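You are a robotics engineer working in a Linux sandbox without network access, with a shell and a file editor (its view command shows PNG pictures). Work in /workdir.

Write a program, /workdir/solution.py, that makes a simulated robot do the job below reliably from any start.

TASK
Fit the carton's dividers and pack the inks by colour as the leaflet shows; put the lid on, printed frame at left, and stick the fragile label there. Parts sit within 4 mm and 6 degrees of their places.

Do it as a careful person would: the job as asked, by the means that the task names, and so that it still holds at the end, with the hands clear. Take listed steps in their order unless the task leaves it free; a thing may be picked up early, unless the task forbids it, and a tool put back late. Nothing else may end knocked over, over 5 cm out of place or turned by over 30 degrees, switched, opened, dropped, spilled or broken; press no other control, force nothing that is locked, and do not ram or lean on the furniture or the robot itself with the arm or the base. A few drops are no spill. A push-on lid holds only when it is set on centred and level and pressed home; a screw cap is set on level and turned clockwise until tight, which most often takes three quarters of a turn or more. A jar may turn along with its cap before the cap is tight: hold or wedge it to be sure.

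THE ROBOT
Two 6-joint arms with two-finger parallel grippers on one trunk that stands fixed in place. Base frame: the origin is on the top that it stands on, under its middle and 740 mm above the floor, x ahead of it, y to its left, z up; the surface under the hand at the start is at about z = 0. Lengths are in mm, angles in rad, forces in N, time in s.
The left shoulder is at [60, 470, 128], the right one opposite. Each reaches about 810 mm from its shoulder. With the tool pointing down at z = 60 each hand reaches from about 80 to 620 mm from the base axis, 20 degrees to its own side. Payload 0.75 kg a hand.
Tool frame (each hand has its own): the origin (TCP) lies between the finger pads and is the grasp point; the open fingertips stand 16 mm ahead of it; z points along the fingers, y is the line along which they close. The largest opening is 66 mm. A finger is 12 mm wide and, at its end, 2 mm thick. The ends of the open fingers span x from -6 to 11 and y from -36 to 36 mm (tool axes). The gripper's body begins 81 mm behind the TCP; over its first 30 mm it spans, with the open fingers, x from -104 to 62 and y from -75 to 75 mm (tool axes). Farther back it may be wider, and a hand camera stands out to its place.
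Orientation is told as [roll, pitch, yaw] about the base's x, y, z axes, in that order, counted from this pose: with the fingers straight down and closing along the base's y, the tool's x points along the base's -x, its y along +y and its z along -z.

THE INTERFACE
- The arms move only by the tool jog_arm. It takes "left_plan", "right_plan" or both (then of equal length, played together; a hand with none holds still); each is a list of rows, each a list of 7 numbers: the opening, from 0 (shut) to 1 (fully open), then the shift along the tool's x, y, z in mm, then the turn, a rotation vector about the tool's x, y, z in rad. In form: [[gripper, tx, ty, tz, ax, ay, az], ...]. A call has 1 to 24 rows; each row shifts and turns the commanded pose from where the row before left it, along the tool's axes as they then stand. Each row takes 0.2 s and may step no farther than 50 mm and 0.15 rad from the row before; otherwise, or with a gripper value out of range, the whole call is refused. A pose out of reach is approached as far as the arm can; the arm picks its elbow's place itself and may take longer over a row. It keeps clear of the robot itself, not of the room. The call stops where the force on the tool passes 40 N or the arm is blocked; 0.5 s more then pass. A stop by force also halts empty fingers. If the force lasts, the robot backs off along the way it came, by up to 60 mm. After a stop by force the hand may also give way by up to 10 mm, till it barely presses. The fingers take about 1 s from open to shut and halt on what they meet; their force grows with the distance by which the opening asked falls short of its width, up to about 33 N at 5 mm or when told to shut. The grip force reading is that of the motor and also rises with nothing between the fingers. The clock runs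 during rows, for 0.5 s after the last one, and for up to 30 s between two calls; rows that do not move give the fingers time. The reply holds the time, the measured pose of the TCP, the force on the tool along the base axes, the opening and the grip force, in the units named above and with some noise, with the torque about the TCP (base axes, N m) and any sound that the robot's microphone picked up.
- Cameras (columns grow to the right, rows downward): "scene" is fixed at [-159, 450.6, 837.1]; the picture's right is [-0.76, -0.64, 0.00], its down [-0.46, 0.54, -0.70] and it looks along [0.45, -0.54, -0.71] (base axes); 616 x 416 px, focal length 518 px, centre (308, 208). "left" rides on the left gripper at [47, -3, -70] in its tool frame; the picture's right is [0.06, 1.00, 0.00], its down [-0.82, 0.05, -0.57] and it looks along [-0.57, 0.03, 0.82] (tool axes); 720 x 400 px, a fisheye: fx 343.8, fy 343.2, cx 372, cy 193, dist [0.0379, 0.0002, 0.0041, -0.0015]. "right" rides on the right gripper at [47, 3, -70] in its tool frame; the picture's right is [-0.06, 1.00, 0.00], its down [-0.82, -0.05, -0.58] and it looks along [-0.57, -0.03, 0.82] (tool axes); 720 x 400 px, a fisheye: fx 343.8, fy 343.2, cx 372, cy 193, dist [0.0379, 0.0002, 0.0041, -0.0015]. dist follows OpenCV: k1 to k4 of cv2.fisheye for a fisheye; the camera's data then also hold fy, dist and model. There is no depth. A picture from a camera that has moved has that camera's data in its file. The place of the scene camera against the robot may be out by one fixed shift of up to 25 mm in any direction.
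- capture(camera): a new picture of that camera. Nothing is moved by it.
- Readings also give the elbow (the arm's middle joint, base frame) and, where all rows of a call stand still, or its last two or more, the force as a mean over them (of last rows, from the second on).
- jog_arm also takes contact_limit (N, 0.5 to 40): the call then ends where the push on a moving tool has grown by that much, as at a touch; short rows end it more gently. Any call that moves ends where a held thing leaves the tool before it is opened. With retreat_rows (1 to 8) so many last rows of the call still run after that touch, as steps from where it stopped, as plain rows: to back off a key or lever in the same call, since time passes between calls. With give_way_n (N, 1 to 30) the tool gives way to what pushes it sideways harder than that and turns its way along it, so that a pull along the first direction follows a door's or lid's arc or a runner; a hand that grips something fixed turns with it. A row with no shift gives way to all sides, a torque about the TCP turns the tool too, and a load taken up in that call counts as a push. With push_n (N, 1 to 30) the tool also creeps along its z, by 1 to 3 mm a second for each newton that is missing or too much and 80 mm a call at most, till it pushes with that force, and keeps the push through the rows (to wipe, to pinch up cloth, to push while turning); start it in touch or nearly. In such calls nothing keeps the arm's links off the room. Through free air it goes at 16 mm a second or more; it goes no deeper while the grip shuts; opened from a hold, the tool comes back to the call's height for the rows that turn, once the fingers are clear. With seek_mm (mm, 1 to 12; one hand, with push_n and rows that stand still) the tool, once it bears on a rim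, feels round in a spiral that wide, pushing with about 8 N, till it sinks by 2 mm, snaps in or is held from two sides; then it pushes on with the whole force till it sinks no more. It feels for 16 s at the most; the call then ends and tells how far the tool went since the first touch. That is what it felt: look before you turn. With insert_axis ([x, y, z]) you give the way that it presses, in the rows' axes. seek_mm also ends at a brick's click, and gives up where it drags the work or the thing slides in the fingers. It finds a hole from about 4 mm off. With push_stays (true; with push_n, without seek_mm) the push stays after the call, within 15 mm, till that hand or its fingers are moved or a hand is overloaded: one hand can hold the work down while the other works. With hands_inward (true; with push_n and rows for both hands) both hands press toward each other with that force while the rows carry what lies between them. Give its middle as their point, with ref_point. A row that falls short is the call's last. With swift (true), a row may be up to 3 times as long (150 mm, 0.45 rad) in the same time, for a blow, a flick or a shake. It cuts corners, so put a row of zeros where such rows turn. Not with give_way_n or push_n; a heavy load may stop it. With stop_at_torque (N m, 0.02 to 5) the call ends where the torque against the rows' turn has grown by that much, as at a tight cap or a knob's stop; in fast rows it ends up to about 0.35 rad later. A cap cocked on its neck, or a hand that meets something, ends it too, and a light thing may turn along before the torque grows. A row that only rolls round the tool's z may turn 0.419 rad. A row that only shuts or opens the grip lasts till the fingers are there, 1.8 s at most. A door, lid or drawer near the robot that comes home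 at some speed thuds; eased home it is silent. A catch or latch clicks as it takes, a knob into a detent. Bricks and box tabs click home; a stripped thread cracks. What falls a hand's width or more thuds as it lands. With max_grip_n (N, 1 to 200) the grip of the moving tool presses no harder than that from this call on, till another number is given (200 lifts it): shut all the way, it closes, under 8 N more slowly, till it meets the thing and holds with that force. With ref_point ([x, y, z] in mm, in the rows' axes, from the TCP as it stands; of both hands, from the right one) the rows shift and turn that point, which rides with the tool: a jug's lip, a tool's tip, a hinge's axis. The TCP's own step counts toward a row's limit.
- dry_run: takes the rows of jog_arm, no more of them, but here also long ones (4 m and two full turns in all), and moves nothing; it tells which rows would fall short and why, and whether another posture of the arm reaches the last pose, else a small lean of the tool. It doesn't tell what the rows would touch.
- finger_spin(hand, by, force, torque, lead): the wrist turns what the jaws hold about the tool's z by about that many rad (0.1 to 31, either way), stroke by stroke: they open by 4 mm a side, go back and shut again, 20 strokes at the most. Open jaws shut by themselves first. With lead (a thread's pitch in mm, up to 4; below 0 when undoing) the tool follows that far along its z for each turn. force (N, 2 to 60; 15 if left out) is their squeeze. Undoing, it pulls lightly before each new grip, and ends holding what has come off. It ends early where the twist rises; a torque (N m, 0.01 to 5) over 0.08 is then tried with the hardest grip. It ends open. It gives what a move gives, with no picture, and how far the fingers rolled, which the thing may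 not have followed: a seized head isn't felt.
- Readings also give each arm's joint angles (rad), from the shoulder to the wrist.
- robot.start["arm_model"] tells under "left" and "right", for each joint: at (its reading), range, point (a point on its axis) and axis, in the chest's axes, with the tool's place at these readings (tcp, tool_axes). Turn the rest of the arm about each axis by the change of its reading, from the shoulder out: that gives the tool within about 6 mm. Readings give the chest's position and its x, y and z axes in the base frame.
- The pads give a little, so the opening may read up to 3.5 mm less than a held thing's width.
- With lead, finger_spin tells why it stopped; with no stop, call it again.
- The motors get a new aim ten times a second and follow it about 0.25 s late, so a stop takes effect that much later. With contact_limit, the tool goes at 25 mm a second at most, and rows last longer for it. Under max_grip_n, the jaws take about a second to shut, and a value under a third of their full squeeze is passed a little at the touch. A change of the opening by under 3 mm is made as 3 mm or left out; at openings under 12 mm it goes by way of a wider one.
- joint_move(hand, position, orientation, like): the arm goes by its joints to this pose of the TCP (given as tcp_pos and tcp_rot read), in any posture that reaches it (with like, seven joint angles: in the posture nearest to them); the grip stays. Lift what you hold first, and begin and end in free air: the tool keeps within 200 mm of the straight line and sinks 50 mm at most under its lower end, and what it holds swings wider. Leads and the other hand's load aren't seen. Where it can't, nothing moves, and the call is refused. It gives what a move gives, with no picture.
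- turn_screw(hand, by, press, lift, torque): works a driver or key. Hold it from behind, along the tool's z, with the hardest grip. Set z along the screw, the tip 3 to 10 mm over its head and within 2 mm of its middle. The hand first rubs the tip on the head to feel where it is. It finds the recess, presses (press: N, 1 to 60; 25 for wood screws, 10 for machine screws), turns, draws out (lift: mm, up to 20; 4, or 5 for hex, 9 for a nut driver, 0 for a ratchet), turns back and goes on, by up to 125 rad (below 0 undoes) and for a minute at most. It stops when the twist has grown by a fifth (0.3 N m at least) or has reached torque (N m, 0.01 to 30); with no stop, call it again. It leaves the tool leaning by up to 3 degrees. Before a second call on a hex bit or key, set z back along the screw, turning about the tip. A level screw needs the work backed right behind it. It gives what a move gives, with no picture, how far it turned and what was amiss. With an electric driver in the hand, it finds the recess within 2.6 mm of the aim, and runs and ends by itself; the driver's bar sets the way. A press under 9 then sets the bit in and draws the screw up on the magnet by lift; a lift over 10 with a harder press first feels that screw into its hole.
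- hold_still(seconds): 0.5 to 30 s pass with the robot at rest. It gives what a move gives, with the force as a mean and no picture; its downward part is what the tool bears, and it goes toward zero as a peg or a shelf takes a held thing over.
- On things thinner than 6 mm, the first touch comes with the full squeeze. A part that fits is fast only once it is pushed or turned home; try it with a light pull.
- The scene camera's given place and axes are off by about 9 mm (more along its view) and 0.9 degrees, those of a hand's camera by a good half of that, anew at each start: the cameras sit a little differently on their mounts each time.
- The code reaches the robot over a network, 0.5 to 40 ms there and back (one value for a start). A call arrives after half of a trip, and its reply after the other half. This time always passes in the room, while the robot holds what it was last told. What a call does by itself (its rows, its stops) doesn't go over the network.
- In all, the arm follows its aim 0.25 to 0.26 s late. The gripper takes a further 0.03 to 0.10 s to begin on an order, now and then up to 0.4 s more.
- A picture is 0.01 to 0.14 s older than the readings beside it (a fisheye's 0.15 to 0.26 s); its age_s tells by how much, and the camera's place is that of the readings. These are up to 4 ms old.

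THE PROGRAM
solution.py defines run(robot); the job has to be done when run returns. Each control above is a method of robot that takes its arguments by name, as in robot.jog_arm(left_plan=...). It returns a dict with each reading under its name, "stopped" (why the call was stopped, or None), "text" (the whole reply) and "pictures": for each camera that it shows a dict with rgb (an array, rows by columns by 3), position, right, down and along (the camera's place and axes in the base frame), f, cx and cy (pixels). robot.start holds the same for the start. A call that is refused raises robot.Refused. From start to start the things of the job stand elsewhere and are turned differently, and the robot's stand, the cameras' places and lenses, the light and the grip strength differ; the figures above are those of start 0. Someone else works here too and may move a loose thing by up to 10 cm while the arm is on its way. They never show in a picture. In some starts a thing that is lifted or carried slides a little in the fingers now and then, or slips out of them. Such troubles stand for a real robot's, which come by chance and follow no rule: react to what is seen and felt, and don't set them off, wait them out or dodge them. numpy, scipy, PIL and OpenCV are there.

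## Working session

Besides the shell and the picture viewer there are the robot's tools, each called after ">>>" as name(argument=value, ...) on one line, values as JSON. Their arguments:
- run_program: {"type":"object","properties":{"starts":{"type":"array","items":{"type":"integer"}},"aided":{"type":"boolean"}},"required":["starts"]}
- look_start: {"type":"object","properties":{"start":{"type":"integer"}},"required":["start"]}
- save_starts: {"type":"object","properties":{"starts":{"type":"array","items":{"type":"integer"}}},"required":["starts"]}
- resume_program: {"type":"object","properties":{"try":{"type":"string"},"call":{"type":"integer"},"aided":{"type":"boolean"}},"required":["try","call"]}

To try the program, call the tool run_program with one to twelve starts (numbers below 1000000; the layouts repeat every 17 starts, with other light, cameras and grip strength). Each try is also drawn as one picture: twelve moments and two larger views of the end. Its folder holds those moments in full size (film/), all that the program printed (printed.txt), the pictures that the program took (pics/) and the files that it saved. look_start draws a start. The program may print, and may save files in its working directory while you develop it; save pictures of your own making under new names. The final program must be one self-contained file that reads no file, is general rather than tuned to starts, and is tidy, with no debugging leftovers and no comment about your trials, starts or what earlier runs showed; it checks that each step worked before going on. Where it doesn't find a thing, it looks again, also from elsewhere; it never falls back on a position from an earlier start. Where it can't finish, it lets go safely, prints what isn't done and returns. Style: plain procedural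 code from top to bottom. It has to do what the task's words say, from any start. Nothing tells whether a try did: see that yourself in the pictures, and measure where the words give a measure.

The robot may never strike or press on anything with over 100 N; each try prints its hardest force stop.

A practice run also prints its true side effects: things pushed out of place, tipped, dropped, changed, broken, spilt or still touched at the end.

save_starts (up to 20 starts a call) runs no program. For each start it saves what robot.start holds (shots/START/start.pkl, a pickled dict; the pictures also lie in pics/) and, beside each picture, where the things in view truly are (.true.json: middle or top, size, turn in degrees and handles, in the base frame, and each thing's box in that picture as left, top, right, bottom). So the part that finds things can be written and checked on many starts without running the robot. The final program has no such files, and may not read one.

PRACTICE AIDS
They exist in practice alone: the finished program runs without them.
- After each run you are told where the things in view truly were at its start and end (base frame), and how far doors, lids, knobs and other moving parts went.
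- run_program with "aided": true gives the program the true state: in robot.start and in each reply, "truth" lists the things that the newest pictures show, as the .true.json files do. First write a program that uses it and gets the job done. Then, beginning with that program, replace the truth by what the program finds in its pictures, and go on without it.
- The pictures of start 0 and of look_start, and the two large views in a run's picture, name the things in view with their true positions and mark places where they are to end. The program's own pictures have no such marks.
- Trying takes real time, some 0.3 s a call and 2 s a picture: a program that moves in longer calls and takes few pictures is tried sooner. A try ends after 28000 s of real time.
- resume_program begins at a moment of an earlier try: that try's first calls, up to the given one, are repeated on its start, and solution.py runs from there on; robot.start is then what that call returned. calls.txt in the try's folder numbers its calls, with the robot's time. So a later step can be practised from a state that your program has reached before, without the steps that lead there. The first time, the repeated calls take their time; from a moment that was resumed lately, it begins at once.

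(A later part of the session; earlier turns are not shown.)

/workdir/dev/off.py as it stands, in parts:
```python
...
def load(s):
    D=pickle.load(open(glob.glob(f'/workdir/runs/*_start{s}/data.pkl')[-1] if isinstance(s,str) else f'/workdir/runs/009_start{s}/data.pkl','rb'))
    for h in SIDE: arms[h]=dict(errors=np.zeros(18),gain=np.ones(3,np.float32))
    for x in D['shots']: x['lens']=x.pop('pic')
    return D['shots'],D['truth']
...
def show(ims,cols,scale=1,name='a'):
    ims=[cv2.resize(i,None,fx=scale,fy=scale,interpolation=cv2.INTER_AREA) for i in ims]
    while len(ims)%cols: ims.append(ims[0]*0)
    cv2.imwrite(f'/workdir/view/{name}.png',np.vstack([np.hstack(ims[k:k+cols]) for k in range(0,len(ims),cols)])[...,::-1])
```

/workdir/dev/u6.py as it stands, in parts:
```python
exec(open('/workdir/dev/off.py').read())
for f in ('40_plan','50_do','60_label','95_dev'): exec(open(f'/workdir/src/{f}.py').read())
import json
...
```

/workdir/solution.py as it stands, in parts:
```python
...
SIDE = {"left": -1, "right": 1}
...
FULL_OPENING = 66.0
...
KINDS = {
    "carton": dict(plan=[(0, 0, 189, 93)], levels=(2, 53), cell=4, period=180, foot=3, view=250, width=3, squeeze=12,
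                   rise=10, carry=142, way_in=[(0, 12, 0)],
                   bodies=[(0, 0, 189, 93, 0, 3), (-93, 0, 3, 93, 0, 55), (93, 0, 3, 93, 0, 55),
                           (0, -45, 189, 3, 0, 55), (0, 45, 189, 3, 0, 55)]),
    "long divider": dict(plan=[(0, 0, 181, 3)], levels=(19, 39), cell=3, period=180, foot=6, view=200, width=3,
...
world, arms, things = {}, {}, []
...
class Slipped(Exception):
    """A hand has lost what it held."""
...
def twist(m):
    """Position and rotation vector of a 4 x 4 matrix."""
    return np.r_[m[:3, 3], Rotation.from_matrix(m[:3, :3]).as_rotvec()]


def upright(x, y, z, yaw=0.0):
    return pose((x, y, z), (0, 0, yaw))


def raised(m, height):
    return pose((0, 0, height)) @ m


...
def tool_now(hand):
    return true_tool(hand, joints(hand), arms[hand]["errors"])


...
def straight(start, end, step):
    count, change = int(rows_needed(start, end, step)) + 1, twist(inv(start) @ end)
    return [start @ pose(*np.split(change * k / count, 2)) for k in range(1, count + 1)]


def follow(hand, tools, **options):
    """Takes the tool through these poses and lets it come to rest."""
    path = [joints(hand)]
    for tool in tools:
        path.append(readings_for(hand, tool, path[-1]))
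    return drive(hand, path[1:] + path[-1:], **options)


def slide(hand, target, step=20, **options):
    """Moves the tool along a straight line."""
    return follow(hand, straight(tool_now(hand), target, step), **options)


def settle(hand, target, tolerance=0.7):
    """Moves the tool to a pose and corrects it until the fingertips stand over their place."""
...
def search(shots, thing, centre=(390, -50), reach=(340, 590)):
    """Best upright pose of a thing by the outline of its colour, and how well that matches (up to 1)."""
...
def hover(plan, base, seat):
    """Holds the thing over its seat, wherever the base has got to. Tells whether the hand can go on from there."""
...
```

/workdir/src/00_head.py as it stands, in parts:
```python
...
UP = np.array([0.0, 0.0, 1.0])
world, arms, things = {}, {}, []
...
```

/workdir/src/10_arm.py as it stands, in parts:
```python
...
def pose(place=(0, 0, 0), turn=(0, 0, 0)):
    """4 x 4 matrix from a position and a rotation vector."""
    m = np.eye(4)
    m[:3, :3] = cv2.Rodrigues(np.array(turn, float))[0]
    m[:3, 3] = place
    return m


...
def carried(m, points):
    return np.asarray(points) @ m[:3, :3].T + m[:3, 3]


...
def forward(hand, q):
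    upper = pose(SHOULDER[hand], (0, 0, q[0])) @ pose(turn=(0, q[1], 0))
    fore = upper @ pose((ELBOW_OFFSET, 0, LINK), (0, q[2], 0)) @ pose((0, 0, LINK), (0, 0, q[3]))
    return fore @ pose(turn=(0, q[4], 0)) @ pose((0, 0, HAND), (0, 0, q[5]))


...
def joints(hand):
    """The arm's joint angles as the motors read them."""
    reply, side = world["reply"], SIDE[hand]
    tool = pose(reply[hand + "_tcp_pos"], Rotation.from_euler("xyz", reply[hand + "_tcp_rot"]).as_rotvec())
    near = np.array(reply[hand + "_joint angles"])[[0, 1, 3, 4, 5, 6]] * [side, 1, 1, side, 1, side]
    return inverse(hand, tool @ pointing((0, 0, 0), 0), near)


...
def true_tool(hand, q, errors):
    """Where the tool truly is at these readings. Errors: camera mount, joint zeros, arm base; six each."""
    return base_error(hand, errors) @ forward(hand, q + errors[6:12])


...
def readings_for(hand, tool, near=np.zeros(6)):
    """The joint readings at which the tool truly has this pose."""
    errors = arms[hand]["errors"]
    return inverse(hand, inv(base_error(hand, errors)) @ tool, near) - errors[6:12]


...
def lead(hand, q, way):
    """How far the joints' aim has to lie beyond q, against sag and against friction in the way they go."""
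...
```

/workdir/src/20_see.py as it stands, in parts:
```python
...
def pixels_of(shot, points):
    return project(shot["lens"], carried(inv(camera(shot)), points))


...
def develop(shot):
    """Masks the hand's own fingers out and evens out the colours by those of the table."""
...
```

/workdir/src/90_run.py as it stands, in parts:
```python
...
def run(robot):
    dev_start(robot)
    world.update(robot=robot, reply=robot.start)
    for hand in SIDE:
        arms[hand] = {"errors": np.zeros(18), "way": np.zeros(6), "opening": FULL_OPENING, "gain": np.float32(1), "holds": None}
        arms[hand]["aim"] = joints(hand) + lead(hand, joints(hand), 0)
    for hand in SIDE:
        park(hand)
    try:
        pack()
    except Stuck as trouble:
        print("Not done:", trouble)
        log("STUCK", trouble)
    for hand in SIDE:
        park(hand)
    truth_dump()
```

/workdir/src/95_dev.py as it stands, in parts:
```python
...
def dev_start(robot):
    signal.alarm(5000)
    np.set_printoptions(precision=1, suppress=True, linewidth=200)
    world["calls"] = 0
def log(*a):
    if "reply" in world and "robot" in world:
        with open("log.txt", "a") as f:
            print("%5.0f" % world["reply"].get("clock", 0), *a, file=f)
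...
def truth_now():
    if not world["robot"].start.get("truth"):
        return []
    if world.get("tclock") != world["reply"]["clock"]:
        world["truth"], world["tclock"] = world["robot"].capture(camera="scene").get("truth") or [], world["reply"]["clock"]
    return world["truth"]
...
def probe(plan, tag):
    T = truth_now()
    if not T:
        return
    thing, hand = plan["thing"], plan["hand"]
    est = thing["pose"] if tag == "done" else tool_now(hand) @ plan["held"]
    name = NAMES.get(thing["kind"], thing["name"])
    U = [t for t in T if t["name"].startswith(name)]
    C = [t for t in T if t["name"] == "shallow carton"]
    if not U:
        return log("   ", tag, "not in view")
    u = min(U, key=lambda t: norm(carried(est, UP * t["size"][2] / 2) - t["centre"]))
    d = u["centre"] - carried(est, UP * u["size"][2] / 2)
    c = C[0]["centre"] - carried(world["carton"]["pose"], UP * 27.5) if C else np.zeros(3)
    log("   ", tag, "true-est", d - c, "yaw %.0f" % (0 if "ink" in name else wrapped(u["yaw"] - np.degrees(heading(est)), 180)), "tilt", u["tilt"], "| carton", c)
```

```bash
cd /workdir; python3 dev/sum.py 018 70 | cut -c1-900
```

```text
018_start17 757s  | 226:BLOCKED short divider; 241:BLOCKED short divider; 256:BLOCKED short divider; 571:OFF green ink [2.8, 2.9, 1.5, 0.0, 0.0]; 683:q carton ['0.61', '0.08'] moved 0.2; 683:inhand lid [0.69, 4.2, -0.2, 2.4]
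018_start18 787s label -2.8 0.0 z88 yaw -1 lid z74 t0 | 223:BLOCKED short divider; 656:q carton ['0.60', '0.06'] moved 0.5
018_start19 361s label 119.5 -380.9 z75 yaw -60 lid z38 t0 | 176:BLOCKED long divider; 179:inhand long  [0.6, 6.5, 1.3, 0.5]; 186:BLOCKED long divider; 205:h long  4; 244:BLOCKED short divider; 260:BLOCKED short divider; 263:q carton ['0.65', '0.14'] moved 5.1; 275:BLOCKED short divider; 279:q carton ['0.59', '0.18'] moved 2.4; 292:BLOCKED short divider; 308:h short 14; 314:q short divider ['0.44', '0.58'] moved 139.6; 316:MOVED short divider [337.5 130.1] [283.5  48.7]; 338:q carton ['0.12', '0.19'] moved 2.2; 345:q carton ['0.15', '0.05'] moved 6.7; 347:q carton ['0.14', '0.05'] moved 7.5; 349:q carton ['0.12', '0.15'] moved 11.6; 354:q carton ['0.14', '0.00'] moved 15.3; 355:q carton ['0.13', '0.01'] moved 9.7; 355:STUCK lost sight of the carton
018_start20 830s label 3.2 0.1 z88 yaw 2 lid z74 t0 | 183:BLOCKED long divider; 186:inhand long  [0.63, 6.8, 1.0, 1.3]; 444:OFF blue ink [1.3, 2.8, 0.5, 0.0, 0.0]; 474:BLOCKED green ink; 689:q carton ['0.65', '0.03'] moved 0.5; 750:q lid ['0.56', '0.56'] moved 0.6; 824:OFF label [0.3, -3.2, 1.5, 2.0, 0.0]
018_start21 776s label -0.8 1.2 z88 yaw 0 lid z74 t0 | 184:BLOCKED long divider; 187:inhand long  [0.67, 8.9, 1.1, 1.7]; 233:q carton ['0.62', '0.09'] moved 1.1; 767:OFF label [1.3, 2.8, 1.5, -0.0, 0.0]
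018_start23 848s label 1.2 -2.0 z88 yaw 3 lid z74 t0 | 411:BLOCKED blue ink; 422:BLOCKED blue ink; 432:BLOCKED blue ink; 441:BLOCKED blue ink; 451:BLOCKED blue ink; 462:BLOCKED blue ink; 472:BLOCKED blue ink; 494:MOVED blue ink [ 469.7 -237.3] [ 448.6 -242.2]; 716:q carton ['0.63', '0.00'] moved 1.0; 843:OFF label [-2.9, -1.2, 1.5, 3.0, 0.0]
018_start25 820s label -1.8 -0.2 z88 yaw -1 lid z74 t0 | 219:BLOCKED short divider; 223:q carton ['0.64', '0.23'] moved 2.6; 236:BLOCKED short divider; 249:BLOCKED short divider; 252:q carton ['0.64', '0.22'] moved 0.9; 304:BLOCKED short divider
018_start26 762s label -1.6 138.7 z2 yaw -9 lid z74 t0 | 275:OFF short divider [1.0, -1.0, 0.5, -4.0, 0.0]; 370:BLOCKED red ink; 489:OFF blue ink [1.2, 2.8, 1.5, 0.0, 0.0]; 757:OFF label [138.2, 7.9, -84.5, -9.0, 176.0]
018_start28 761s label 143.2 177.0 z75 yaw 0 lid z74 t0 | 214:q carton ['0.63', '0.11'] moved 0.4; 433:h green 5; 627:q carton ['0.61', '0.13'] moved 0.4; 756:OFF label [177.3, -143.2, -11.5, 1.0, 1.0]
018_start30 566s label 302.3 394.3 z75 yaw 78 lid z38 t0 | 269:BLOCKED short divider; 527:STOP right stopped in row 4 (right hand): the held thing left the tool; 527:SLIPPED green ink; 534:q green ink ['0.13', '0.00'] moved 6.5; 536:q green ink ['0.17', '0.00'] moved 2.9; 547:q green ink ['0.00', '0.00'] moved 0.0; 554:q green ink ['0.00', '0.00'] moved 0.0; 558:q green ink ['0.00', '0.00'] moved 0.0; 558:STUCK lost sight of the green ink
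```

```bash
cd /workdir; f(){ echo "== $1"; awk -v a=$2 -v b=$3 '$1>=a && $1<=b' runs/018_start$1/log.txt | grep -v "refresh\|before" | sed 's/  */ /g; s/true-est//; s/array//; s/ | carton.*//' | cut -c1-110; }; f 19 150 312; f 20 160 200; f 21 160 200; f 17 205 275; f 25 200 265
```

```text
== 19
 153 take long divider left mark 20 lean 0.0 2.2 [-0.2 0. 2.2]
 161 in hand 0.88 [ 1. 0.5 0.3 -0.1 0. 0.4]
 161 over  [-0.9 0.6 -0.9] yaw 0 tilt 12
 175 lower e0 [-0.7 -0.3 2.4] end [ 1.7 -1.5 8.4] height 24.9
 176 BLOCKED long divider
 179 in hand 0.60 [ 6.5 1.3 0.5 -0.1 -16.6 -0.3]
 179 over  [-1.4 -0.4 1.4] yaw 1 tilt 26
 185 lower e0 [-1.9 1.8 -2. ] end [-0.1 -0.2 12. ] height 79.4
 186 BLOCKED long divider
 189 in hand 0.82 [ 2.9 0.1 3.7 -0.1 0.3 0.3]
 189 over  [-0.5 -2.4 -3.4] yaw 0 tilt 10
 205 lower e0 [ 0.3 -2.2 1.7] end [-5.7 19.7 11.1] height 4.1
 211 done  [0. 0. 0.5] yaw 1 tilt 0
 211 seated 1.00 [ 0. -0. 0.1 -0.9 -0. -0. ]
 215 hover short divider ('1.00 1.00', ([-0.8, -0.2, 0.1]))
 222 take short divider left mark 12 lean 0.0 1.8 [1.5 0. 0.1]
 230 in hand 0.84 [-0.3 -0.6 0. 0.3 -0.1 -0. ]
 230 over  [ 0.6 0.6 -1. ] yaw 0 tilt 11
 243 lower e0 [-1.4 -0. 0.9] end [-1.1 -2.2 17. ] height 23.0
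 244 BLOCKED short divider
 247 in hand 0.85 [ 0.4 -0.5 1.4 0.2 -0.7 -0. ]
 247 over  [ 1.3 0.8 -2.3] yaw 1 tilt 13
 259 lower e0 [ 0.4 -0. -0.9] end [ 1.3 -3.6 10.5] height 29.1
 260 BLOCKED short divider
 263 in hand 0.78 [-0.1 -0.1 -0.1 0. -0.3 -0.1]
 263 over  [ 1.1 1.7 -1.9] yaw 1 tilt 11
 274 lower e0 [ 0.9 -0.2 -1.5] end [-0.4 -0.6 6. ] height 24.7
 275 BLOCKED short divider
 279 in hand 0.78 [ 0.2 0.1 -0.6 -0.1 0. 0. ]
 279 over  [ 0.7 0.9 -1.3] yaw 1 tilt 11
 292 lower e0 [-0.6 -0.1 0.1] end [ 0.1 -1.5 17.5] height 23.5
 292 BLOCKED short divider
 308 lower e0 [-0.2 0.3 1.1] end [ 1.9 -1.2 8.3] height 14.2
== 20
 160 take long divider left mark 21 lean 0.0 2.2 [-0.1 0. -0.5]
 168 in hand 0.85 [ 0.4 0.4 0.3 -0. -0.1 0.5]
 168 over  [-0.2 0.3 -0.5] yaw -1 tilt 12
 182 lower e0 [ 1.6 -0.8 -0.3] end [ 1.3 -1.8 8. ] height 24.5
 183 BLOCKED long divider
 186 in hand 0.63 [ 6.8 1. 1.3 -0.1 -16.2 0.1]
 186 over  [-1.3 -1.4 0.3] yaw -1 tilt 27
== 21
 161 take long divider left mark 20 lean 0.0 2.4 [-0.2 0. -1.9]
 169 in hand 0.90 [-1.1 0.2 -0.6 0.1 -0.4 -0.1]
 169 over  [-0.4 -2.4 1.4] yaw -0 tilt 11
 183 lower e0 [-1.6 0. -1.7] end [ 2.4 -1.4 6.7] height 23.2
 184 BLOCKED long divider
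 187 in hand 0.67 [ 8.9 1.1 1.7 -0.2 -16.3 0.1]
 187 over  [-0.6 -3.1 1.8] yaw -0 tilt 27
== 17
 215 in hand 0.80 [-0.7 -0.3 -0.1 0.3 0.2 0.4]
 215 over  [ 0.8 0.5 -0.7] yaw 0 tilt 12
 225 lower e0 [ 0.6 -0. 0.3] end [-0.5 -0.6 16.7] height 22.7
 226 BLOCKED short divider
 229 in hand 0.76 [ 0.3 -0.2 1.1 0.3 -0.3 0.3]
 229 over  [ 0.7 1.5 -1.4] yaw -0 tilt 13
 240 lower e0 [-0.3 -0.4 0.5] end [-2. -2.2 17.9] height 23.9
 241 BLOCKED short divider
 244 in hand 0.85 [ 0.5 0. -0.1 0.2 -0.4 0.2]
 244 over  [-0.6 0.8 -1.6] yaw -0 tilt 13
 255 lower e0 [-0.3 -0.3 -0.7] end [ 0.1 -1. 17.3] height 23.3
 256 BLOCKED short divider
 260 in hand 0.79 [ 0. -0.1 -0.1 0.2 -0.7 0.1]
 260 over  [-0.5 0.3 -0.6] yaw -0 tilt 13
 274 lower e0 [ 0.1 0.2 -1. ] end [-0.9 -1.7 8.7] height 1.8
== 25
 205 in hand 0.80 [-1.6 -0.6 -3. 0.3 2.4 -0.2]
 205 over  [-0.5 -0. -0.9] yaw -0 tilt 9
 218 lower e0 [-1.2 -1. -0.1] end [-0.4 -0.9 17.1] height 22.9
 219 BLOCKED short divider
 223 in hand 0.85 [ 0.3 -0.2 1. -0.2 -0.1 0. ]
 223 over  [ 0. 0.8 -1.3] yaw -0 tilt 12
 235 lower e0 [ 0.1 0. -0.6] end [ 0.3 -2.8 6.4] height 24.9
 236 BLOCKED short divider
 239 in hand 0.86 [ 0.1 -0.3 0.2 -0.2 -0.2 0. ]
 239 over  [ 0.1 0.7 -1.7] yaw -0 tilt 12
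 248 lower e0 [-0.3 0.5 -0.7] end [ 1.6 -1.9 7.1] height 38.4
 249 BLOCKED short divider
 252 in hand 0.85 [-0.3 -0.1 -0.1 -0.2 0.1 0. ]
 252 over  [-0.2 1.9 -1.3] yaw 0 tilt 12
```

```bash
cd /workdir; cat > dev/k.py <<'E'
__name__='x';exec(open('/workdir/dev/off.py').read())
for f in ('40_plan','50_do','60_label','95_dev'): exec(open(f'/workdir/src/{f}.py').read())
def kload(f):
    d=pickle.load(open(f,'rb'));arms.update(d['arms']);things[:]=d['things'];d['shot']=develop(d['shot']);return d
def kfiles(run,tag='',a=0,b=1e9):
    for f in sorted(glob.glob(f'/workdir/runs/{run}/k*{tag}.pkl')):
        d=kload(f)
        if a<=d['clock']<=b: d['file']=f;yield d
def around(d,point,w=100,h=70,z=3):
    u,v=pixels_of(d['shot'],np.array([point],float))[0].astype(int);im=np.pad(np.asarray(d['shot']['lens']['rgb']),((300,300),(300,300),(0,0)))
    im=cv2.resize(im[v+300-h:v+300+h,u+300-w:u+300+w][::-1,::-1],None,fx=z,fy=z,interpolation=cv2.INTER_CUBIC).copy()
    cv2.putText(im,'%d %s'%(d['clock'],d['tag']),(3,14),0,.5,(255,255,0),1);return im
E
cat > dev/y4.py <<'E'
exec(open('/workdir/dev/k.py').read())
ims=[]
for run,a,b in (('018_start17',185,216),('018_start19',145,162)):
  for d in kfiles(run,'',a,b):
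    if d['tag']=='seated': continue
    P=d['thing']['pose'];print(d['file'],d['clock'],d['thing']['name'])
    ims.append(around(d,carried(P,UP*30),125,85,3))
show(ims[:6],2,1)
E
python3 dev/y4.py
```

```text
/workdir/runs/018_start17/k008_look.pkl 188.4 carton
/workdir/runs/018_start17/k010_look.pkl 190.9 short divider
/workdir/runs/018_start17/k011_hover.pkl 192.5 short divider
/workdir/runs/018_start17/k012_watch.pkl 215.0 carton
/workdir/runs/018_start19/k006_hover.pkl 146.6 long divider
/workdir/runs/018_start19/k007_watch.pkl 161.2 carton
```

View /workdir/view/a.png

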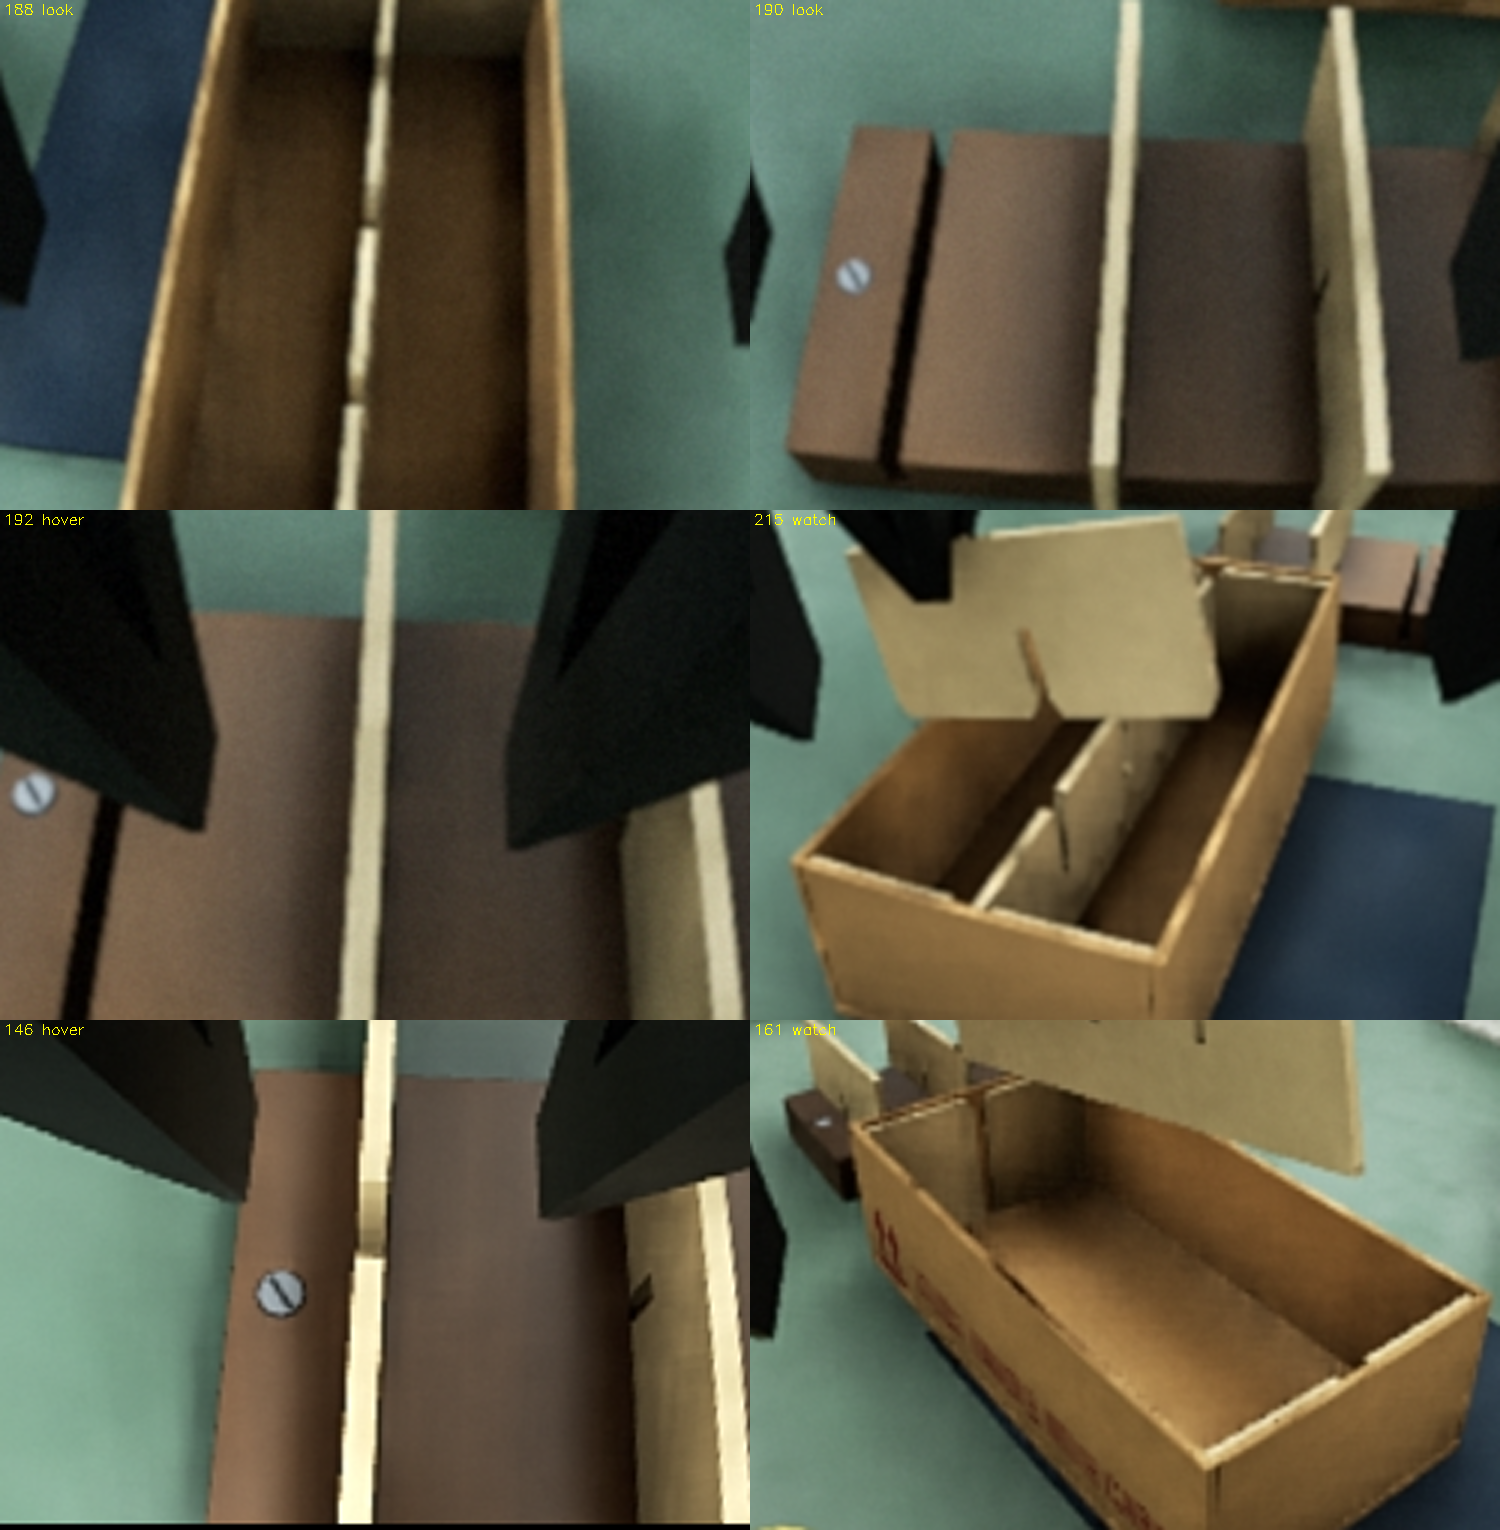

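```bash
cd /workdir; grep -n "" runs/018_start17/calls.txt | awk -F'[ :]+' '$0 ~ /21[45]\.[0-9]/' | head -8 | cut -c1-150; grep -n "" runs/018_start20/calls.txt | grep " 16[78]\.[0-9]" | cut -c1-150; ls runs/018_start20/k00[5-8]*; cat > dev/xb.py <<'E'

def begin(robot, f):
    dev_start(robot)
    d = pickle.load(open(f, "rb"))
    arms.update(d["arms"]); things[:] = d["things"]
    world.update(robot=robot, reply=robot.start)
    for t in things:
        if t["kind"] in ("carton", "lid", "label", "rack", "feeder"): world[t["kind"]] = t
    return d
def rel(plan, goal):
    return twist(inv(goal) @ tool_now(plan["hand"]) @ plan["held"]) * (1, 1, 1, 57, 57, 57)
E
cat > dev/x4.py <<'E'

def run(robot):
    d = begin(robot, "/workdir/runs/018_start17/k012_watch.pkl"); plan = d["plan"]; hand = plan["hand"]; carton = world["carton"]
    KINDS["short divider"]["way_in"] = [(0, 68, 0), (0, 57, 0)]
    seat = upright(45, 0, 3, np.pi / 2)
    for dx, dy in ((0, 0), (2, 0), (-2, 0), (0, 1.5), (0, -1.5), (0, 3), (0, -3), (2, 2), (-2, -2), (0, 0)):
        hover(plan, carton, seat)
        G = carton["pose"] @ seat @ plan["turn to"]
        T = lambda x, y, z: G @ upright(x, y, z) @ inv(plan["held"])
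        settle(hand, T(dx, dy, 57)); o = [rel(plan, G)[:3]]
        for a, b in ((57, 43), (43, 30), (30, 18), (18, 12)):
            follow(hand, straight(T(dx, dy, a), T(dx, dy, b), 5), free=False); o.append(rel(plan, G)[:3])
        log("X", dx, dy, *o, rel(plan, G)[3:])
        if o[-1][2] > 18:
            for r in (1.5, 3):
                follow(hand, [T(dx + r * np.cos(a), dy + r * np.sin(a), 16) for a in np.arange(0, 6.4, 0.785)] + [T(dx, dy, 12)], free=False)
                log("X   wiggle", r, rel(plan, G)[:3])
                if rel(plan, G)[2] < 18: break
        slide(hand, raised(tool_now(hand), 45), 8)
        C = [t for t in truth_now() if t["name"] in ("shallow carton", "long divider")]
        log("X   ", [(t["centre"], t["yaw"], t["tilt"]) for t in C])
E
cat src/[0-8]*.py src/95_dev.py dev/xb.py dev/x4.py > solution.py
```

```text
115:115 215.0 s jog_arm
116:116 215.0 s capture
117:117 215.2 s capture
81:81 168.4 s jog_arm
82:82 168.4 s capture
83:83 168.6 s capture
runs/018_start20/k005_look.pkl
runs/018_start20/k006_hover.pkl
runs/018_start20/k007_watch.pkl
runs/018_start20/k008_watch.pkl
```

>>> resume_program(try="018_start17", call=116, aided=true)

```text
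start 17: the program ran to its end; ended at 355 s after 129 calls; force stops 0; side effects: ink short0 is still touched; picture: runs/019_start17/film.png
truly, at the start (base frame, mm): shallow carton middle [272.0, -87.0, 31.0], turned -169.0 degrees; long divider middle [372.0, 235.0, 29.0], turned -90.0 degrees; short divider middle [334.0, 235.0, 29.0], turned -90.0 degrees; short divider middle [296.0, 235.0, 29.0], turned -90.0 degrees; short divider middle [258.0, 235.0, 29.0], turned -90.0 degrees; red ink bottle middle [299.0, -437.0, 39.0], turned 81.0 degrees; yellow ink bottle middle [173.0, -299.0, 39.0], turned -73.0 degrees; green ink bottle middle [92.0, -43.0, 39.0], turned 1.0 degrees; blue ink bottle middle [489.0, -151.0, 39.0], turned -26.0 degrees; green ink bottle middle [281.0, -265.0, 39.0], turned 112.0 degrees; blue ink bottle middle [388.0, -255.0, 39.0], turned 129.0 degrees; red ink bottle middle [225.0, -364.0, 39.0], turned -95.0 degrees; yellow ink bottle middle [494.0, -350.0, 39.0], turned -168.0 degrees; carton lid middle [585.0, 292.0, 38.0], turned -162.0 degrees; fragile label middle [442.0, -12.0, 75.0], turned -86.0 degrees; label feeder middle [488.0, -9.0, 38.0], turned -86.0 degrees
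truly, at the end (base frame, mm): shallow carton middle [270.0, 60.0, 31.0], turned -89.0 degrees; long divider middle [270.0, 61.0, 30.0], turned -89.0 degrees; short divider middle [271.0, 15.0, 84.0], turned 2.0 degrees; short divider middle [296.0, 235.0, 29.0], turned -90.0 degrees; short divider middle [258.0, 235.0, 29.0], turned -90.0 degrees; red ink bottle middle [299.0, -437.0, 39.0], turned 81.0 degrees; yellow ink bottle middle [173.0, -299.0, 39.0], turned -73.0 degrees; green ink bottle middle [92.0, -43.0, 39.0], turned 1.0 degrees; blue ink bottle middle [489.0, -151.0, 39.0], turned -26.0 degrees; green ink bottle middle [281.0, -265.0, 39.0], turned 112.0 degrees; blue ink bottle middle [388.0, -255.0, 39.0], turned 129.0 degrees; red ink bottle middle [225.0, -364.0, 39.0], turned -95.0 degrees; yellow ink bottle middle [494.0, -350.0, 39.0], turned -168.0 degrees; carton lid middle [585.0, 292.0, 38.0], turned -162.0 degrees; fragile label middle [442.0, -12.0, 75.0], turned -86.0 degrees; label feeder middle [488.0, -9.0, 38.0], turned -86.0 degrees
```

```bash
cd /workdir; grep " X" $(ls -d runs/*_start17 | tail -1)/log.txt | sed 's/  */ /g' | cut -c1-170
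```

```text
 225 X 0 0 [-0.6 -0.5 56.1] [ 1. 1. 44.6] [ 1.1 0.5 30.6] [ 1.2 -0.1 19.3] [ 1.1 0.3 12.7] [-0. -0.3 0. ]
 227 X [([270.0, 55.0, 31.0], -89.0, 0), ([270.0, 55.0, 30.0], -89.0, 0)]
 237 X 2 0 [ 3. -0.3 58.1] [ 0.1 -1. 43.7] [ 1.3 -1.5 31. ] [ 2.1 -0.9 18.7] [ 2.1 -0.6 12.5] [ 0. -0. 0.2]
 239 X [([270.0, 55.0, 31.0], -89.0, 0), ([270.0, 56.0, 30.0], -89.0, 0)]
 250 X -2 0 [-1.7 -0.1 58.6] [-2.4 -2. 52.9] [ 3.4 -2.2 45.9] [ 7.9 -3.4 44.2] [ 8. -4.6 44.1] [-2.6 -1.3 0.7]
 253 X wiggle 1.5 [ 7.7 -6.1 43.9]
 256 X wiggle 3 [ 7.4 -6.2 43.9]
 257 X [([270.0, 51.0, 31.0], -89.0, 0), ([269.0, 52.0, 30.0], -89.0, 0)]
 268 X 0 1.5 [-1.4 -0.1 56. ] [ 1.6 2.6 43.2] [ 2.3 2.3 31.4] [ 2.1 1.1 24.7] [ 2.3 0.2 24.7] [-0.8 -0.9 0. ]
 271 X wiggle 1.5 [ 2.4 -0.3 24.7]
 274 X wiggle 3 [ 1.7 2. 11.2]
 276 X [([270.0, 55.0, 31.0], -88.0, 0), ([270.0, 56.0, 30.0], -88.0, 0)]
 287 X 0 -1.5 [ 0.4 -1.3 56.9] [-0. -1.1 43.7] [ 0.2 -1.1 30. ] [-0.7 -1. 18.3] [ 0.6 -1.4 11.5] [ 0.1 0.1 -0. ]
 289 X [([270.0, 55.0, 31.0], -88.0, 0), ([270.0, 55.0, 30.0], -88.0, 0)]
 300 X 0 3 [ 0.2 3. 56.4] [ 0.7 3.1 43.7] [ 0. 3.4 30.9] [ 0.7 1.7 25.2] [ 1.5 -0.4 24.6] [-1. -0.9 -0. ]
 303 X wiggle 1.5 [ 2. -1. 24.7]
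 306 X wiggle 3 [ 2. -1. 24.6]
 307 X [([271.0, 54.0, 31.0], -88.0, 0), ([271.0, 53.0, 30.0], -88.0, 0)]
 320 X 0 -3 [-1.3 -2.6 54. ] [ 0.8 -2.3 44.1] [ 0.8 -2.8 30.8] [ 0.9 -3.1 20.3] [ 0.5 -2.2 13.3] [ 0.1 0.1 -0.1]
 322 X [([271.0, 54.0, 31.0], -88.0, 0), ([271.0, 54.0, 30.0], -88.0, 0)]
 332 X 2 2 [ 2.2 2.2 56.2] [ 1.2 0.4 43.2] [ 1.9 0.9 30.7] [ 2.8 -1.1 20.6] [ 2.9 0.8 11.7] [-0.3 -0.3 -0.2]
 334 X [([272.0, 56.0, 31.0], -87.0, 0), ([272.0, 57.0, 30.0], -87.0, 0)]
 343 X -2 -2 [-2.2 -2.1 56.6] [-1.5 -2.5 42.5] [-1.9 -2.7 29.9] [-2. -1.4 15.6] [-2.4 -2.2 11. ] [-0.2 0.1 0.3]
 345 X [([270.0, 56.0, 31.0], -88.0, 0), ([270.0, 56.0, 30.0], -88.0, 0)]
 353 X 0 0 [ 0.1 0.1 56.5] [ 0.4 0.9 43.1] [-0.6 1.9 29. ] [-0.8 -0.4 18.1] [ 0.3 0.7 11.9] [-0.2 -0.3 0.2]
 355 X [([270.0, 60.0, 31.0], -89.0, 0), ([270.0, 61.0, 30.0], -89.0, 0)]
```

```bash
cd /workdir; ls runs/012_start1 dev | tr '\n' ' '; tail -42 runs/012_start1/solution.py | cut -c1-170
```

```text
dev: __pycache__ base.py build.sh cal9.pkl chk.py crop.py fing.pkl fits.pkl fk0.py k.py mont.py off.py overview.py rec.py sum.py t1.py t2.py t3.py t4.py t5.py t6.py t7.py t8.py t9.py u1.py u2.py u3.py u4.py u5.py u6.py vis.py w1.py x1.py x2.py x3.py x4.py xb.py y1.py y2.py y3.py y4.py  runs/012_start1: calls.txt film film.png pics printed.txt rec.pkl solution.py 

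def set_fingers(hand, opening, **options):
    """Opens or shuts the fingers, and gives the opening that they come to."""
    arms[hand]["opening"] = opening
    row = [opening / FULL_OPENING, 0, 0, 0, 0, 0, 0]
    world["reply"] = world["robot"].jog_arm(**{hand + "_plan": [row] * 3}, **options)
    return world["reply"][hand + "_opening"]


def park(hand):
    travel(hand, pointing((230, -430 * SIDE[hand], 260), 0), 200, make_way=False)
import pickle, signal
def log(*a): pass
def run(robot):
    signal.alarm(1500)
    world.update(robot=robot, reply=robot.start)
    for hand in SIDE:
        arms[hand] = {"errors": np.zeros(18), "way": np.zeros(6), "opening": FULL_OPENING}
        arms[hand]["aim"] = joints(hand)
    rec=[]; cmd={h:forward(h,joints(h)) for h in SIDE}
    def go(qs,tag,**o):
        rows={h:[] for h in SIDE}
        for h in SIDE:
            for q in qs[h]:
                T=forward(h,q); rows[h].append([1.0,*twist(inv(cmd[h])@T).tolist()]); cmd[h]=T
        world["reply"]=robot.jog_arm(left_plan=rows["left"],right_plan=rows["right"],**o)
        rec.append((tag,{h:(qs[h][-1].copy(),joints(h),world["reply"][h+"_wrist_force"]) for h in SIDE},world["reply"]["stopped"],world["reply"]["clock"]))
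    q0={h:joints(h) for h in SIDE}
    q1={"left":inverse("left",pointing((330,100,170),-1.57),np.zeros(6)),"right":inverse("right",pointing((200,-160,170),1.0),np.zeros(6))}
    go({h:list(np.linspace(q0[h],q1[h],24)) for h in SIDE},"go")
    sg=np.array([1,1,-1,1,1,1.])
    def ramp(a,b,n,tag,still=0,**o):
        go({h:[q1[h]+sg*x/1000 for x in list(np.linspace(a,b,n+1)[1:])+[b]*still] for h in SIDE},tag,**o)
    x=0
    for d,n in ((4,7),(-4,14),(4,10)):
        for _ in range(n): ramp(x,x+d,1,"step"); x+=d
    for tag,n,still,o in (("fast",1,0,{}),("fast1",1,1,{}),("fast5",1,5,{}),("mid",4,0,{}),("mid1",4,1,{}),("slow",12,0,{}),("slow1",12,1,{}),("cl",4,0,dict(contact_limit
        for b in (-20,20):
            ramp(x,b,n,tag,still,**o); x=b
    ramp(x,x,1,"wait",10)
    pickle.dump(rec,open("rec.pkl","wb"))
```

```bash
cd /workdir; cat > dev/y5.py <<'E'
import pickle,numpy as np
np.set_printoptions(precision=1,suppress=True,linewidth=200)
R=pickle.load(open('runs/012_start1/rec.pkl','rb'));sg=np.array([1,1,-1,1,1,1.])
q1=R[0][1]['left'][0]
for j in (0,1,2,4):
    print('q%d'%j,'cmd ',' '.join('%4.0f'%((r[1]['left'][0]-q1)[j]*1e3*sg[j]) for r in R[:32])) if j==0 else 0
    print('q%d'%j,'act ',' '.join('%4.0f'%((r[1]['left'][1]-q1)[j]*1e3*sg[j]) for r in R[:32]))
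for r in R[32:]: print(r[0],(r[1]['left'][1]-r[1]['left'][0])*1e3*sg,(r[1]['right'][1]-r[1]['right'][0])*1e3*sg)
E
python3 dev/y5.py
```

```text
q0 cmd     0    4    8   12   16   20   24   28   24   20   16   12    8    4    0   -4   -8  -12  -16  -20  -24  -28  -24  -20  -16  -12   -8   -4    0    4    8   12
q0 act    -5    1    5    6   12   19   23   25   25   24   24   18   15    8    6   -0   -3   -8  -10  -18  -20  -24  -25  -24  -20  -17  -13   -7   -4    2    5   10
q1 act    10   10    9    8    9    7   12   16   15   16   17   17   17   17   10    9    2    1   -5   -5  -12  -19  -20  -20  -21  -20  -19  -16  -13  -10   -3    0
q2 act    -1   -1   -2   -3    3    2   13   19   17   18   18   18   11   11   -1   -1   -9   -9  -15  -15  -22  -31  -33  -32  -29  -27  -19  -16  -13  -10   -4   -0
q4 act    -4    1    3    4   11   10   21   25   24   25   15   15    7    9   -4   -3  -12  -11  -18  -19  -26  -35  -29  -28  -23  -20   -9   -8   -4   -1    3    7
fast [ 2.   8.3 -2.3  3.8 -4.9  5.4] [ 14.   11.    5.9 -11.6   3.   13.9]
fast [ -0.3  -9.9 -10.4  -2.1  -5.2  -2.3] [  0.9  -7.2 -12.9 -13.2   1.6  -0.3]
fast1 [ 3.7  8.5 -1.7  2.1 -3.3  4.3] [ 12.   11.2   5.4 -12.8   1.4  12.2]
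fast1 [  0.4 -15.2 -17.1  -2.9 -11.   -3.6] [  0.6 -10.1 -16.5 -14.4  -6.   -0.5]
fast5 [ 1.  12.1  2.3 -2.3 -2.3  1.9] [ 13.8   5.8   1.3 -11.4  -1.4  17.8]
fast5 [  2.3 -11.   -8.7  -5.7  -2.1  -3.5] [  3.5  -7.7  -9.9 -17.6   2.7   6. ]
mid [ 2.8 13.3  4.3  6.7  0.7 -1.1] [12.   9.1  3.7 -8.1 -1.9  9.3]
mid [ -3.1 -11.8 -11.6  -3.4  -6.   -5. ] [  1.3  -7.9 -16.3 -16.2  -6.7   4.5]
mid1 [ 4.3  9.1 -0.5  3.  -3.3  2.7] [ 12.8   6.4  -0.9 -11.3  -4.3  10.9]
mid1 [ -2.4 -14.6 -15.9  -3.3  -7.6  -2.4] [ -1.7  -8.2 -16.  -14.1  -5.4  -0.9]
slow [ 4.4 14.9  4.1  5.   0.1  2.6] [ 12.4  10.    4.7 -11.1  -0.3  14.4]
slow [ -5.  -11.9 -12.4  -2.1  -5.2  -3. ] [ -3.5  -8.1 -13.6 -10.8  -1.6  -3.2]
slow1 [ 4.8 11.7  1.5  2.1 -3.3  4.4] [10.4 10.9  4.4 -6.6  1.  12.3]
slow1 [ -2.9 -12.5 -11.   -4.1  -4.2  -2.7] [  1.2  -5.1 -11.7 -15.5  -1.    2.3]
cl [ 4.8 12.8  5.9  4.1  1.   3.1] [ 9.7 10.4  4.2 -8.9 -0.5 13.2]
cl [ -4.  -14.7 -16.1  -3.  -10.4  -5.9] [ -1.7 -10.1 -17.9 -12.9  -4.6  -1.1]
cl1 [ 6.3 12.4  4.2 -0.6 -1.9  3.1] [ 8.5 11.7  6.1 -6.5  1.7 11.4]
cl1 [ -3.7 -14.  -14.4  -0.2  -9.   -5.8] [ -0.4  -7.4 -13.3 -18.   -2.   -0.8]
wait [ -3.4 -13.1 -12.6  -0.2  -8.1  -5.4] [  0.6  -6.6 -11.4 -18.1  -1.8   0.3]
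```

```bash
cd /workdir
cat > dev/ed.py <<'E'
def sub(f,a,b):
    f='/workdir/src/'+f;s=open(f).read(); assert s.count(a)==1,(f,a,s.count(a)); open(f,'w').write(s.replace(a,b))
def func(f,name,new):
    import re
    f='/workdir/src/'+f;s=open(f).read();a=s.index('def %s('%name);m=re.search(r'\n\n\n(?=\S)',s[a:]);b=a+m.start() if m else len(s.rstrip('\n'))
    open(f,'w').write(s[:a]+new.strip('\n')+s[b:] if new else s[:a]+s[b:].lstrip('\n'))
E
python3 - <<'E'
exec(open('dev/ed.py').read())
func('10_arm.py','drive','''
def drive(hand, path, free=True):
    """Takes the arm through these joint readings, and tells whether it got to the end without a stop. A joint
    does not turn back for a trifle. Where the arm ends free of touch, its aim is taken to mean the place it got to."""
    arm, rows = arms[hand], []
    for q in path:
        going = np.abs(q - arm["at"]) > np.where((q - arm["at"]) * arm["way"] < 0, 0.003, 0.0004)
        arm["way"], arm["at"] = np.where(going, np.sign(q - arm["at"]), arm["way"]), np.where(going, q, arm["at"])
        aim = forward(hand, arm["at"] + lead(hand, arm["at"], arm["way"]))
        rows.append(twist(inv(arm["aim"]) @ aim))
        arm["aim"] = aim
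    rows = [[arm["opening"] / FULL_OPENING, *part.tolist()] for row in rows for part in short_steps(row)]
    for first in range(0, len(rows), 24):
        world["reply"] = world["robot"].jog_arm(**{hand + "_plan": rows[first:first + 24]})
        if world["reply"]["stopped"]:
            log("STOP", hand, world["reply"]["stopped"][:150])
            arm["way"], free = np.zeros(6), True
            break
    if free:
        arm["at"] = joints(hand)
        arm["aim"] = forward(hand, arm["at"] + lead(hand, arm["at"], arm["way"]))
    if arm["holds"] and world["reply"][hand + "_opening"] < 0.4 * arm["holds"]["width"] - 0.3:
        raise Slipped(hand)
    return not world["reply"]["stopped"]


def short_steps(row):
    """A shift and turn, cut into steps that the robot takes."""
    count = int(max(norm(row[:3]) / 48, norm(row[3:]) / 0.145)) + 1
    marks = [pose(*np.split(row * k / count, 2)) for k in range(count + 1)]
    return [twist(inv(a) @ b) for a, b in zip(marks, marks[1:])]


def ease(hand):
    """Takes the push off a tool that bears on something."""
    arms[hand].update(at=joints(hand), way=np.zeros(6))
    drive(hand, [joints(hand)], free=False)
''')
func('10_arm.py','follow','''
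def follow(hand, tools, free=True):
    """Takes the tool through these poses and lets it come to rest."""
    path = [joints(hand)]
    for tool in tools:
        path.append(readings_for(hand, tool, path[-1]))
    return drive(hand, path[1:] + path[-1:], free)
''')
func('10_arm.py','slide','''
def slide(hand, target, step=20, free=True):
    """Moves the tool along a straight line."""
    return follow(hand, straight(tool_now(hand), target, step), free)
''')
func('10_arm.py','settle','''
def settle(hand, target, onward):
    """Brings the tool exactly to a pose from which it is to go on to another. Each joint creeps up on its place
    in the direction that it will go on in, so that its friction stays the same."""
    goal = readings_for(hand, target, joints(hand))
    way = np.where(readings_for(hand, onward, goal) < goal, -1, 1)
    slide(hand, true_tool(hand, goal - 0.014 * way, arms[hand]["errors"]))
    for short in (0.007, 0.003, 0):
        drive(hand, [goal - short * way])
''')
sub('90_run.py','''        arms[hand]["aim"] = joints(hand) + lead(hand, joints(hand), 0)''','''        arms[hand].update(at=joints(hand), aim=forward(hand, joints(hand) + lead(hand, joints(hand), 0)))''')
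E
cat >> dev/xb.py <<'E'
def fixaim():
    for h in SIDE:
        if np.shape(arms[h]["aim"]) == (6,): arms[h].update(at=joints(h), aim=forward(h, arms[h]["aim"]))
E
cat > dev/x4.py <<'E'

def run(robot):
    d = begin(robot, "/workdir/runs/018_start17/k012_watch.pkl"); fixaim(); plan = d["plan"]; hand = plan["hand"]; carton = world["carton"]
    KINDS["short divider"]["way_in"] = [(0, 68, 0), (0, 57, 0)]
    seat = upright(45, 0, 3, np.pi / 2)
    for k in range(10):
        hover(plan, carton, seat)
        G = carton["pose"] @ seat @ plan["turn to"]
        T = lambda z: G @ upright(0, 0, z) @ inv(plan["held"])
        settle(hand, T(62), T(20)); o = [rel(plan, G)[:3]]
        for a, b in ((62, 43), (43, 30), (30, 18), (18, 12)):
            follow(hand, straight(T(a), T(b), 5), free=False); o.append(rel(plan, G)[:3])
        log("X", *o, rel(plan, G)[3:])
        ease(hand)
        slide(hand, raised(tool_now(hand), 45), 8)
E
cat src/[0-8]*.py src/95_dev.py dev/xb.py dev/x4.py > solution.py
```

```text
(no output)
```

>>> resume_program(try="018_start17", call=116)

```text
start 17: the program ran to its end; ended at 364 s after 125 calls; force stops 0; side effects: ink short0 is still touched; picture: runs/020_start17/film.png
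truly, at the start (base frame, mm): shallow carton middle [272.0, -87.0, 31.0], turned -169.0 degrees; long divider middle [372.0, 235.0, 29.0], turned -90.0 degrees; short divider middle [334.0, 235.0, 29.0], turned -90.0 degrees; short divider middle [296.0, 235.0, 29.0], turned -90.0 degrees; short divider middle [258.0, 235.0, 29.0], turned -90.0 degrees; red ink bottle middle [299.0, -437.0, 39.0], turned 81.0 degrees; yellow ink bottle middle [173.0, -299.0, 39.0], turned -73.0 degrees; green ink bottle middle [92.0, -43.0, 39.0], turned 1.0 degrees; blue ink bottle middle [489.0, -151.0, 39.0], turned -26.0 degrees; green ink bottle middle [281.0, -265.0, 39.0], turned 112.0 degrees; blue ink bottle middle [388.0, -255.0, 39.0], turned 129.0 degrees; red ink bottle middle [225.0, -364.0, 39.0], turned -95.0 degrees; yellow ink bottle middle [494.0, -350.0, 39.0], turned -168.0 degrees; carton lid middle [585.0, 292.0, 38.0], turned -162.0 degrees; fragile label middle [442.0, -12.0, 75.0], turned -86.0 degrees; label feeder middle [488.0, -9.0, 38.0], turned -86.0 degrees
truly, at the end (base frame, mm): shallow carton middle [277.0, 59.0, 31.0], turned -87.0 degrees; long divider middle [278.0, 59.0, 30.0], turned -87.0 degrees; short divider middle [287.0, 15.0, 109.0], turned 3.0 degrees; short divider middle [296.0, 235.0, 29.0], turned -90.0 degrees; short divider middle [258.0, 235.0, 29.0], turned -90.0 degrees; red ink bottle middle [299.0, -437.0, 39.0], turned 81.0 degrees; yellow ink bottle middle [173.0, -299.0, 39.0], turned -73.0 degrees; green ink bottle middle [92.0, -43.0, 39.0], turned 1.0 degrees; blue ink bottle middle [489.0, -151.0, 39.0], turned -26.0 degrees; green ink bottle middle [281.0, -265.0, 39.0], turned 112.0 degrees; blue ink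 bottle middle [388.0, -255.0, 39.0], turned 129.0 degrees; red ink bottle middle [225.0, -364.0, 39.0], turned -95.0 degrees; yellow ink bottle middle [494.0, -350.0, 39.0], turned -168.0 degrees; carton lid middle [585.0, 292.0, 38.0], turned -162.0 degrees; fragile label middle [442.0, -12.0, 75.0], turned -86.0 degrees; label feeder middle [488.0, -9.0, 38.0], turned -86.0 degrees
```

```bash
cd /workdir; grep " X" $(ls -d runs/*_start17 | tail -1)/log.txt | sed 's/  */ /g' | cut -c1-170
```

```text
 225 X [ 0.3 -0.7 62.3] [-0.6 -0.2 42.6] [-0.1 -0.3 29.8] [-0.1 0. 17.7] [-0.1 0.3 11.9] [-0.1 0.2 -0.2]
 238 X [-0.5 0.9 61.7] [ 0.2 -0.9 43.8] [ 0.8 -1.4 31.2] [ 0.8 -1.8 19.4] [ 0.9 -1.7 14.3] [-0.6 -0.1 -0. ]
 251 X [-0.2 -1.6 62. ] [ 2. 0.1 42.8] [ 2.4 0.2 29.1] [ 2.4 0.4 17.6] [ 2.3 0.5 11.3] [-0.2 0.1 0.4]
 266 X [-2.6 -1.1 61.6] [11.2 0.8 48.7] [10.6 0.2 37.9] [ 2.3 -0.5 27. ] [ 2.2 -1.4 22.9] [-1. -0.6 0.6]
 287 X [-0.8 0.3 63.4] [ 0.1 -1.3 44. ] [ 0.3 -1.1 31.4] [ 0.6 -1. 23.4] [ 0.7 -1.3 20.3] [-0.7 -0.2 0. ]
 310 X [-0.6 -2.3 63.4] [ 1.5 0.1 43.1] [ 1.7 0.2 30.4] [ 3.1 -0. 21. ] [ 2.3 -0.6 18.4] [-0.4 -0.6 -0. ]
 322 X [-0.4 -0.8 61.7] [-0.1 0.2 43.8] [ 0.1 0.2 30.5] [ 0.3 0.4 18.3] [ 0.4 -0. 18. ] [-0.3 -0.1 0.2]
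 335 X [-1.1 0.6 62. ] [-0.3 -1. 42.9] [-0.5 -0.8 29.3] [ 0.3 -0.4 17.9] [ 0.4 -0.7 17.9] [-0.3 0. -0.2]
 348 X [ 0.8 1.4 58.8] [ 1.2 -0.1 45.2] [ 1.3 0.4 32.1] [ 1.6 -0.2 20.3] [ 1.6 -0.9 18.3] [-0.3 -0. 0.3]
 361 X [-0.4 0.2 61.1] [ 1.1 -1. 44.8] [ 1.5 -1.4 32.5] [ 0.9 -0. 19.4] [ 1.1 -0.9 17.9] [-0.1 -0.1 0.2]
```

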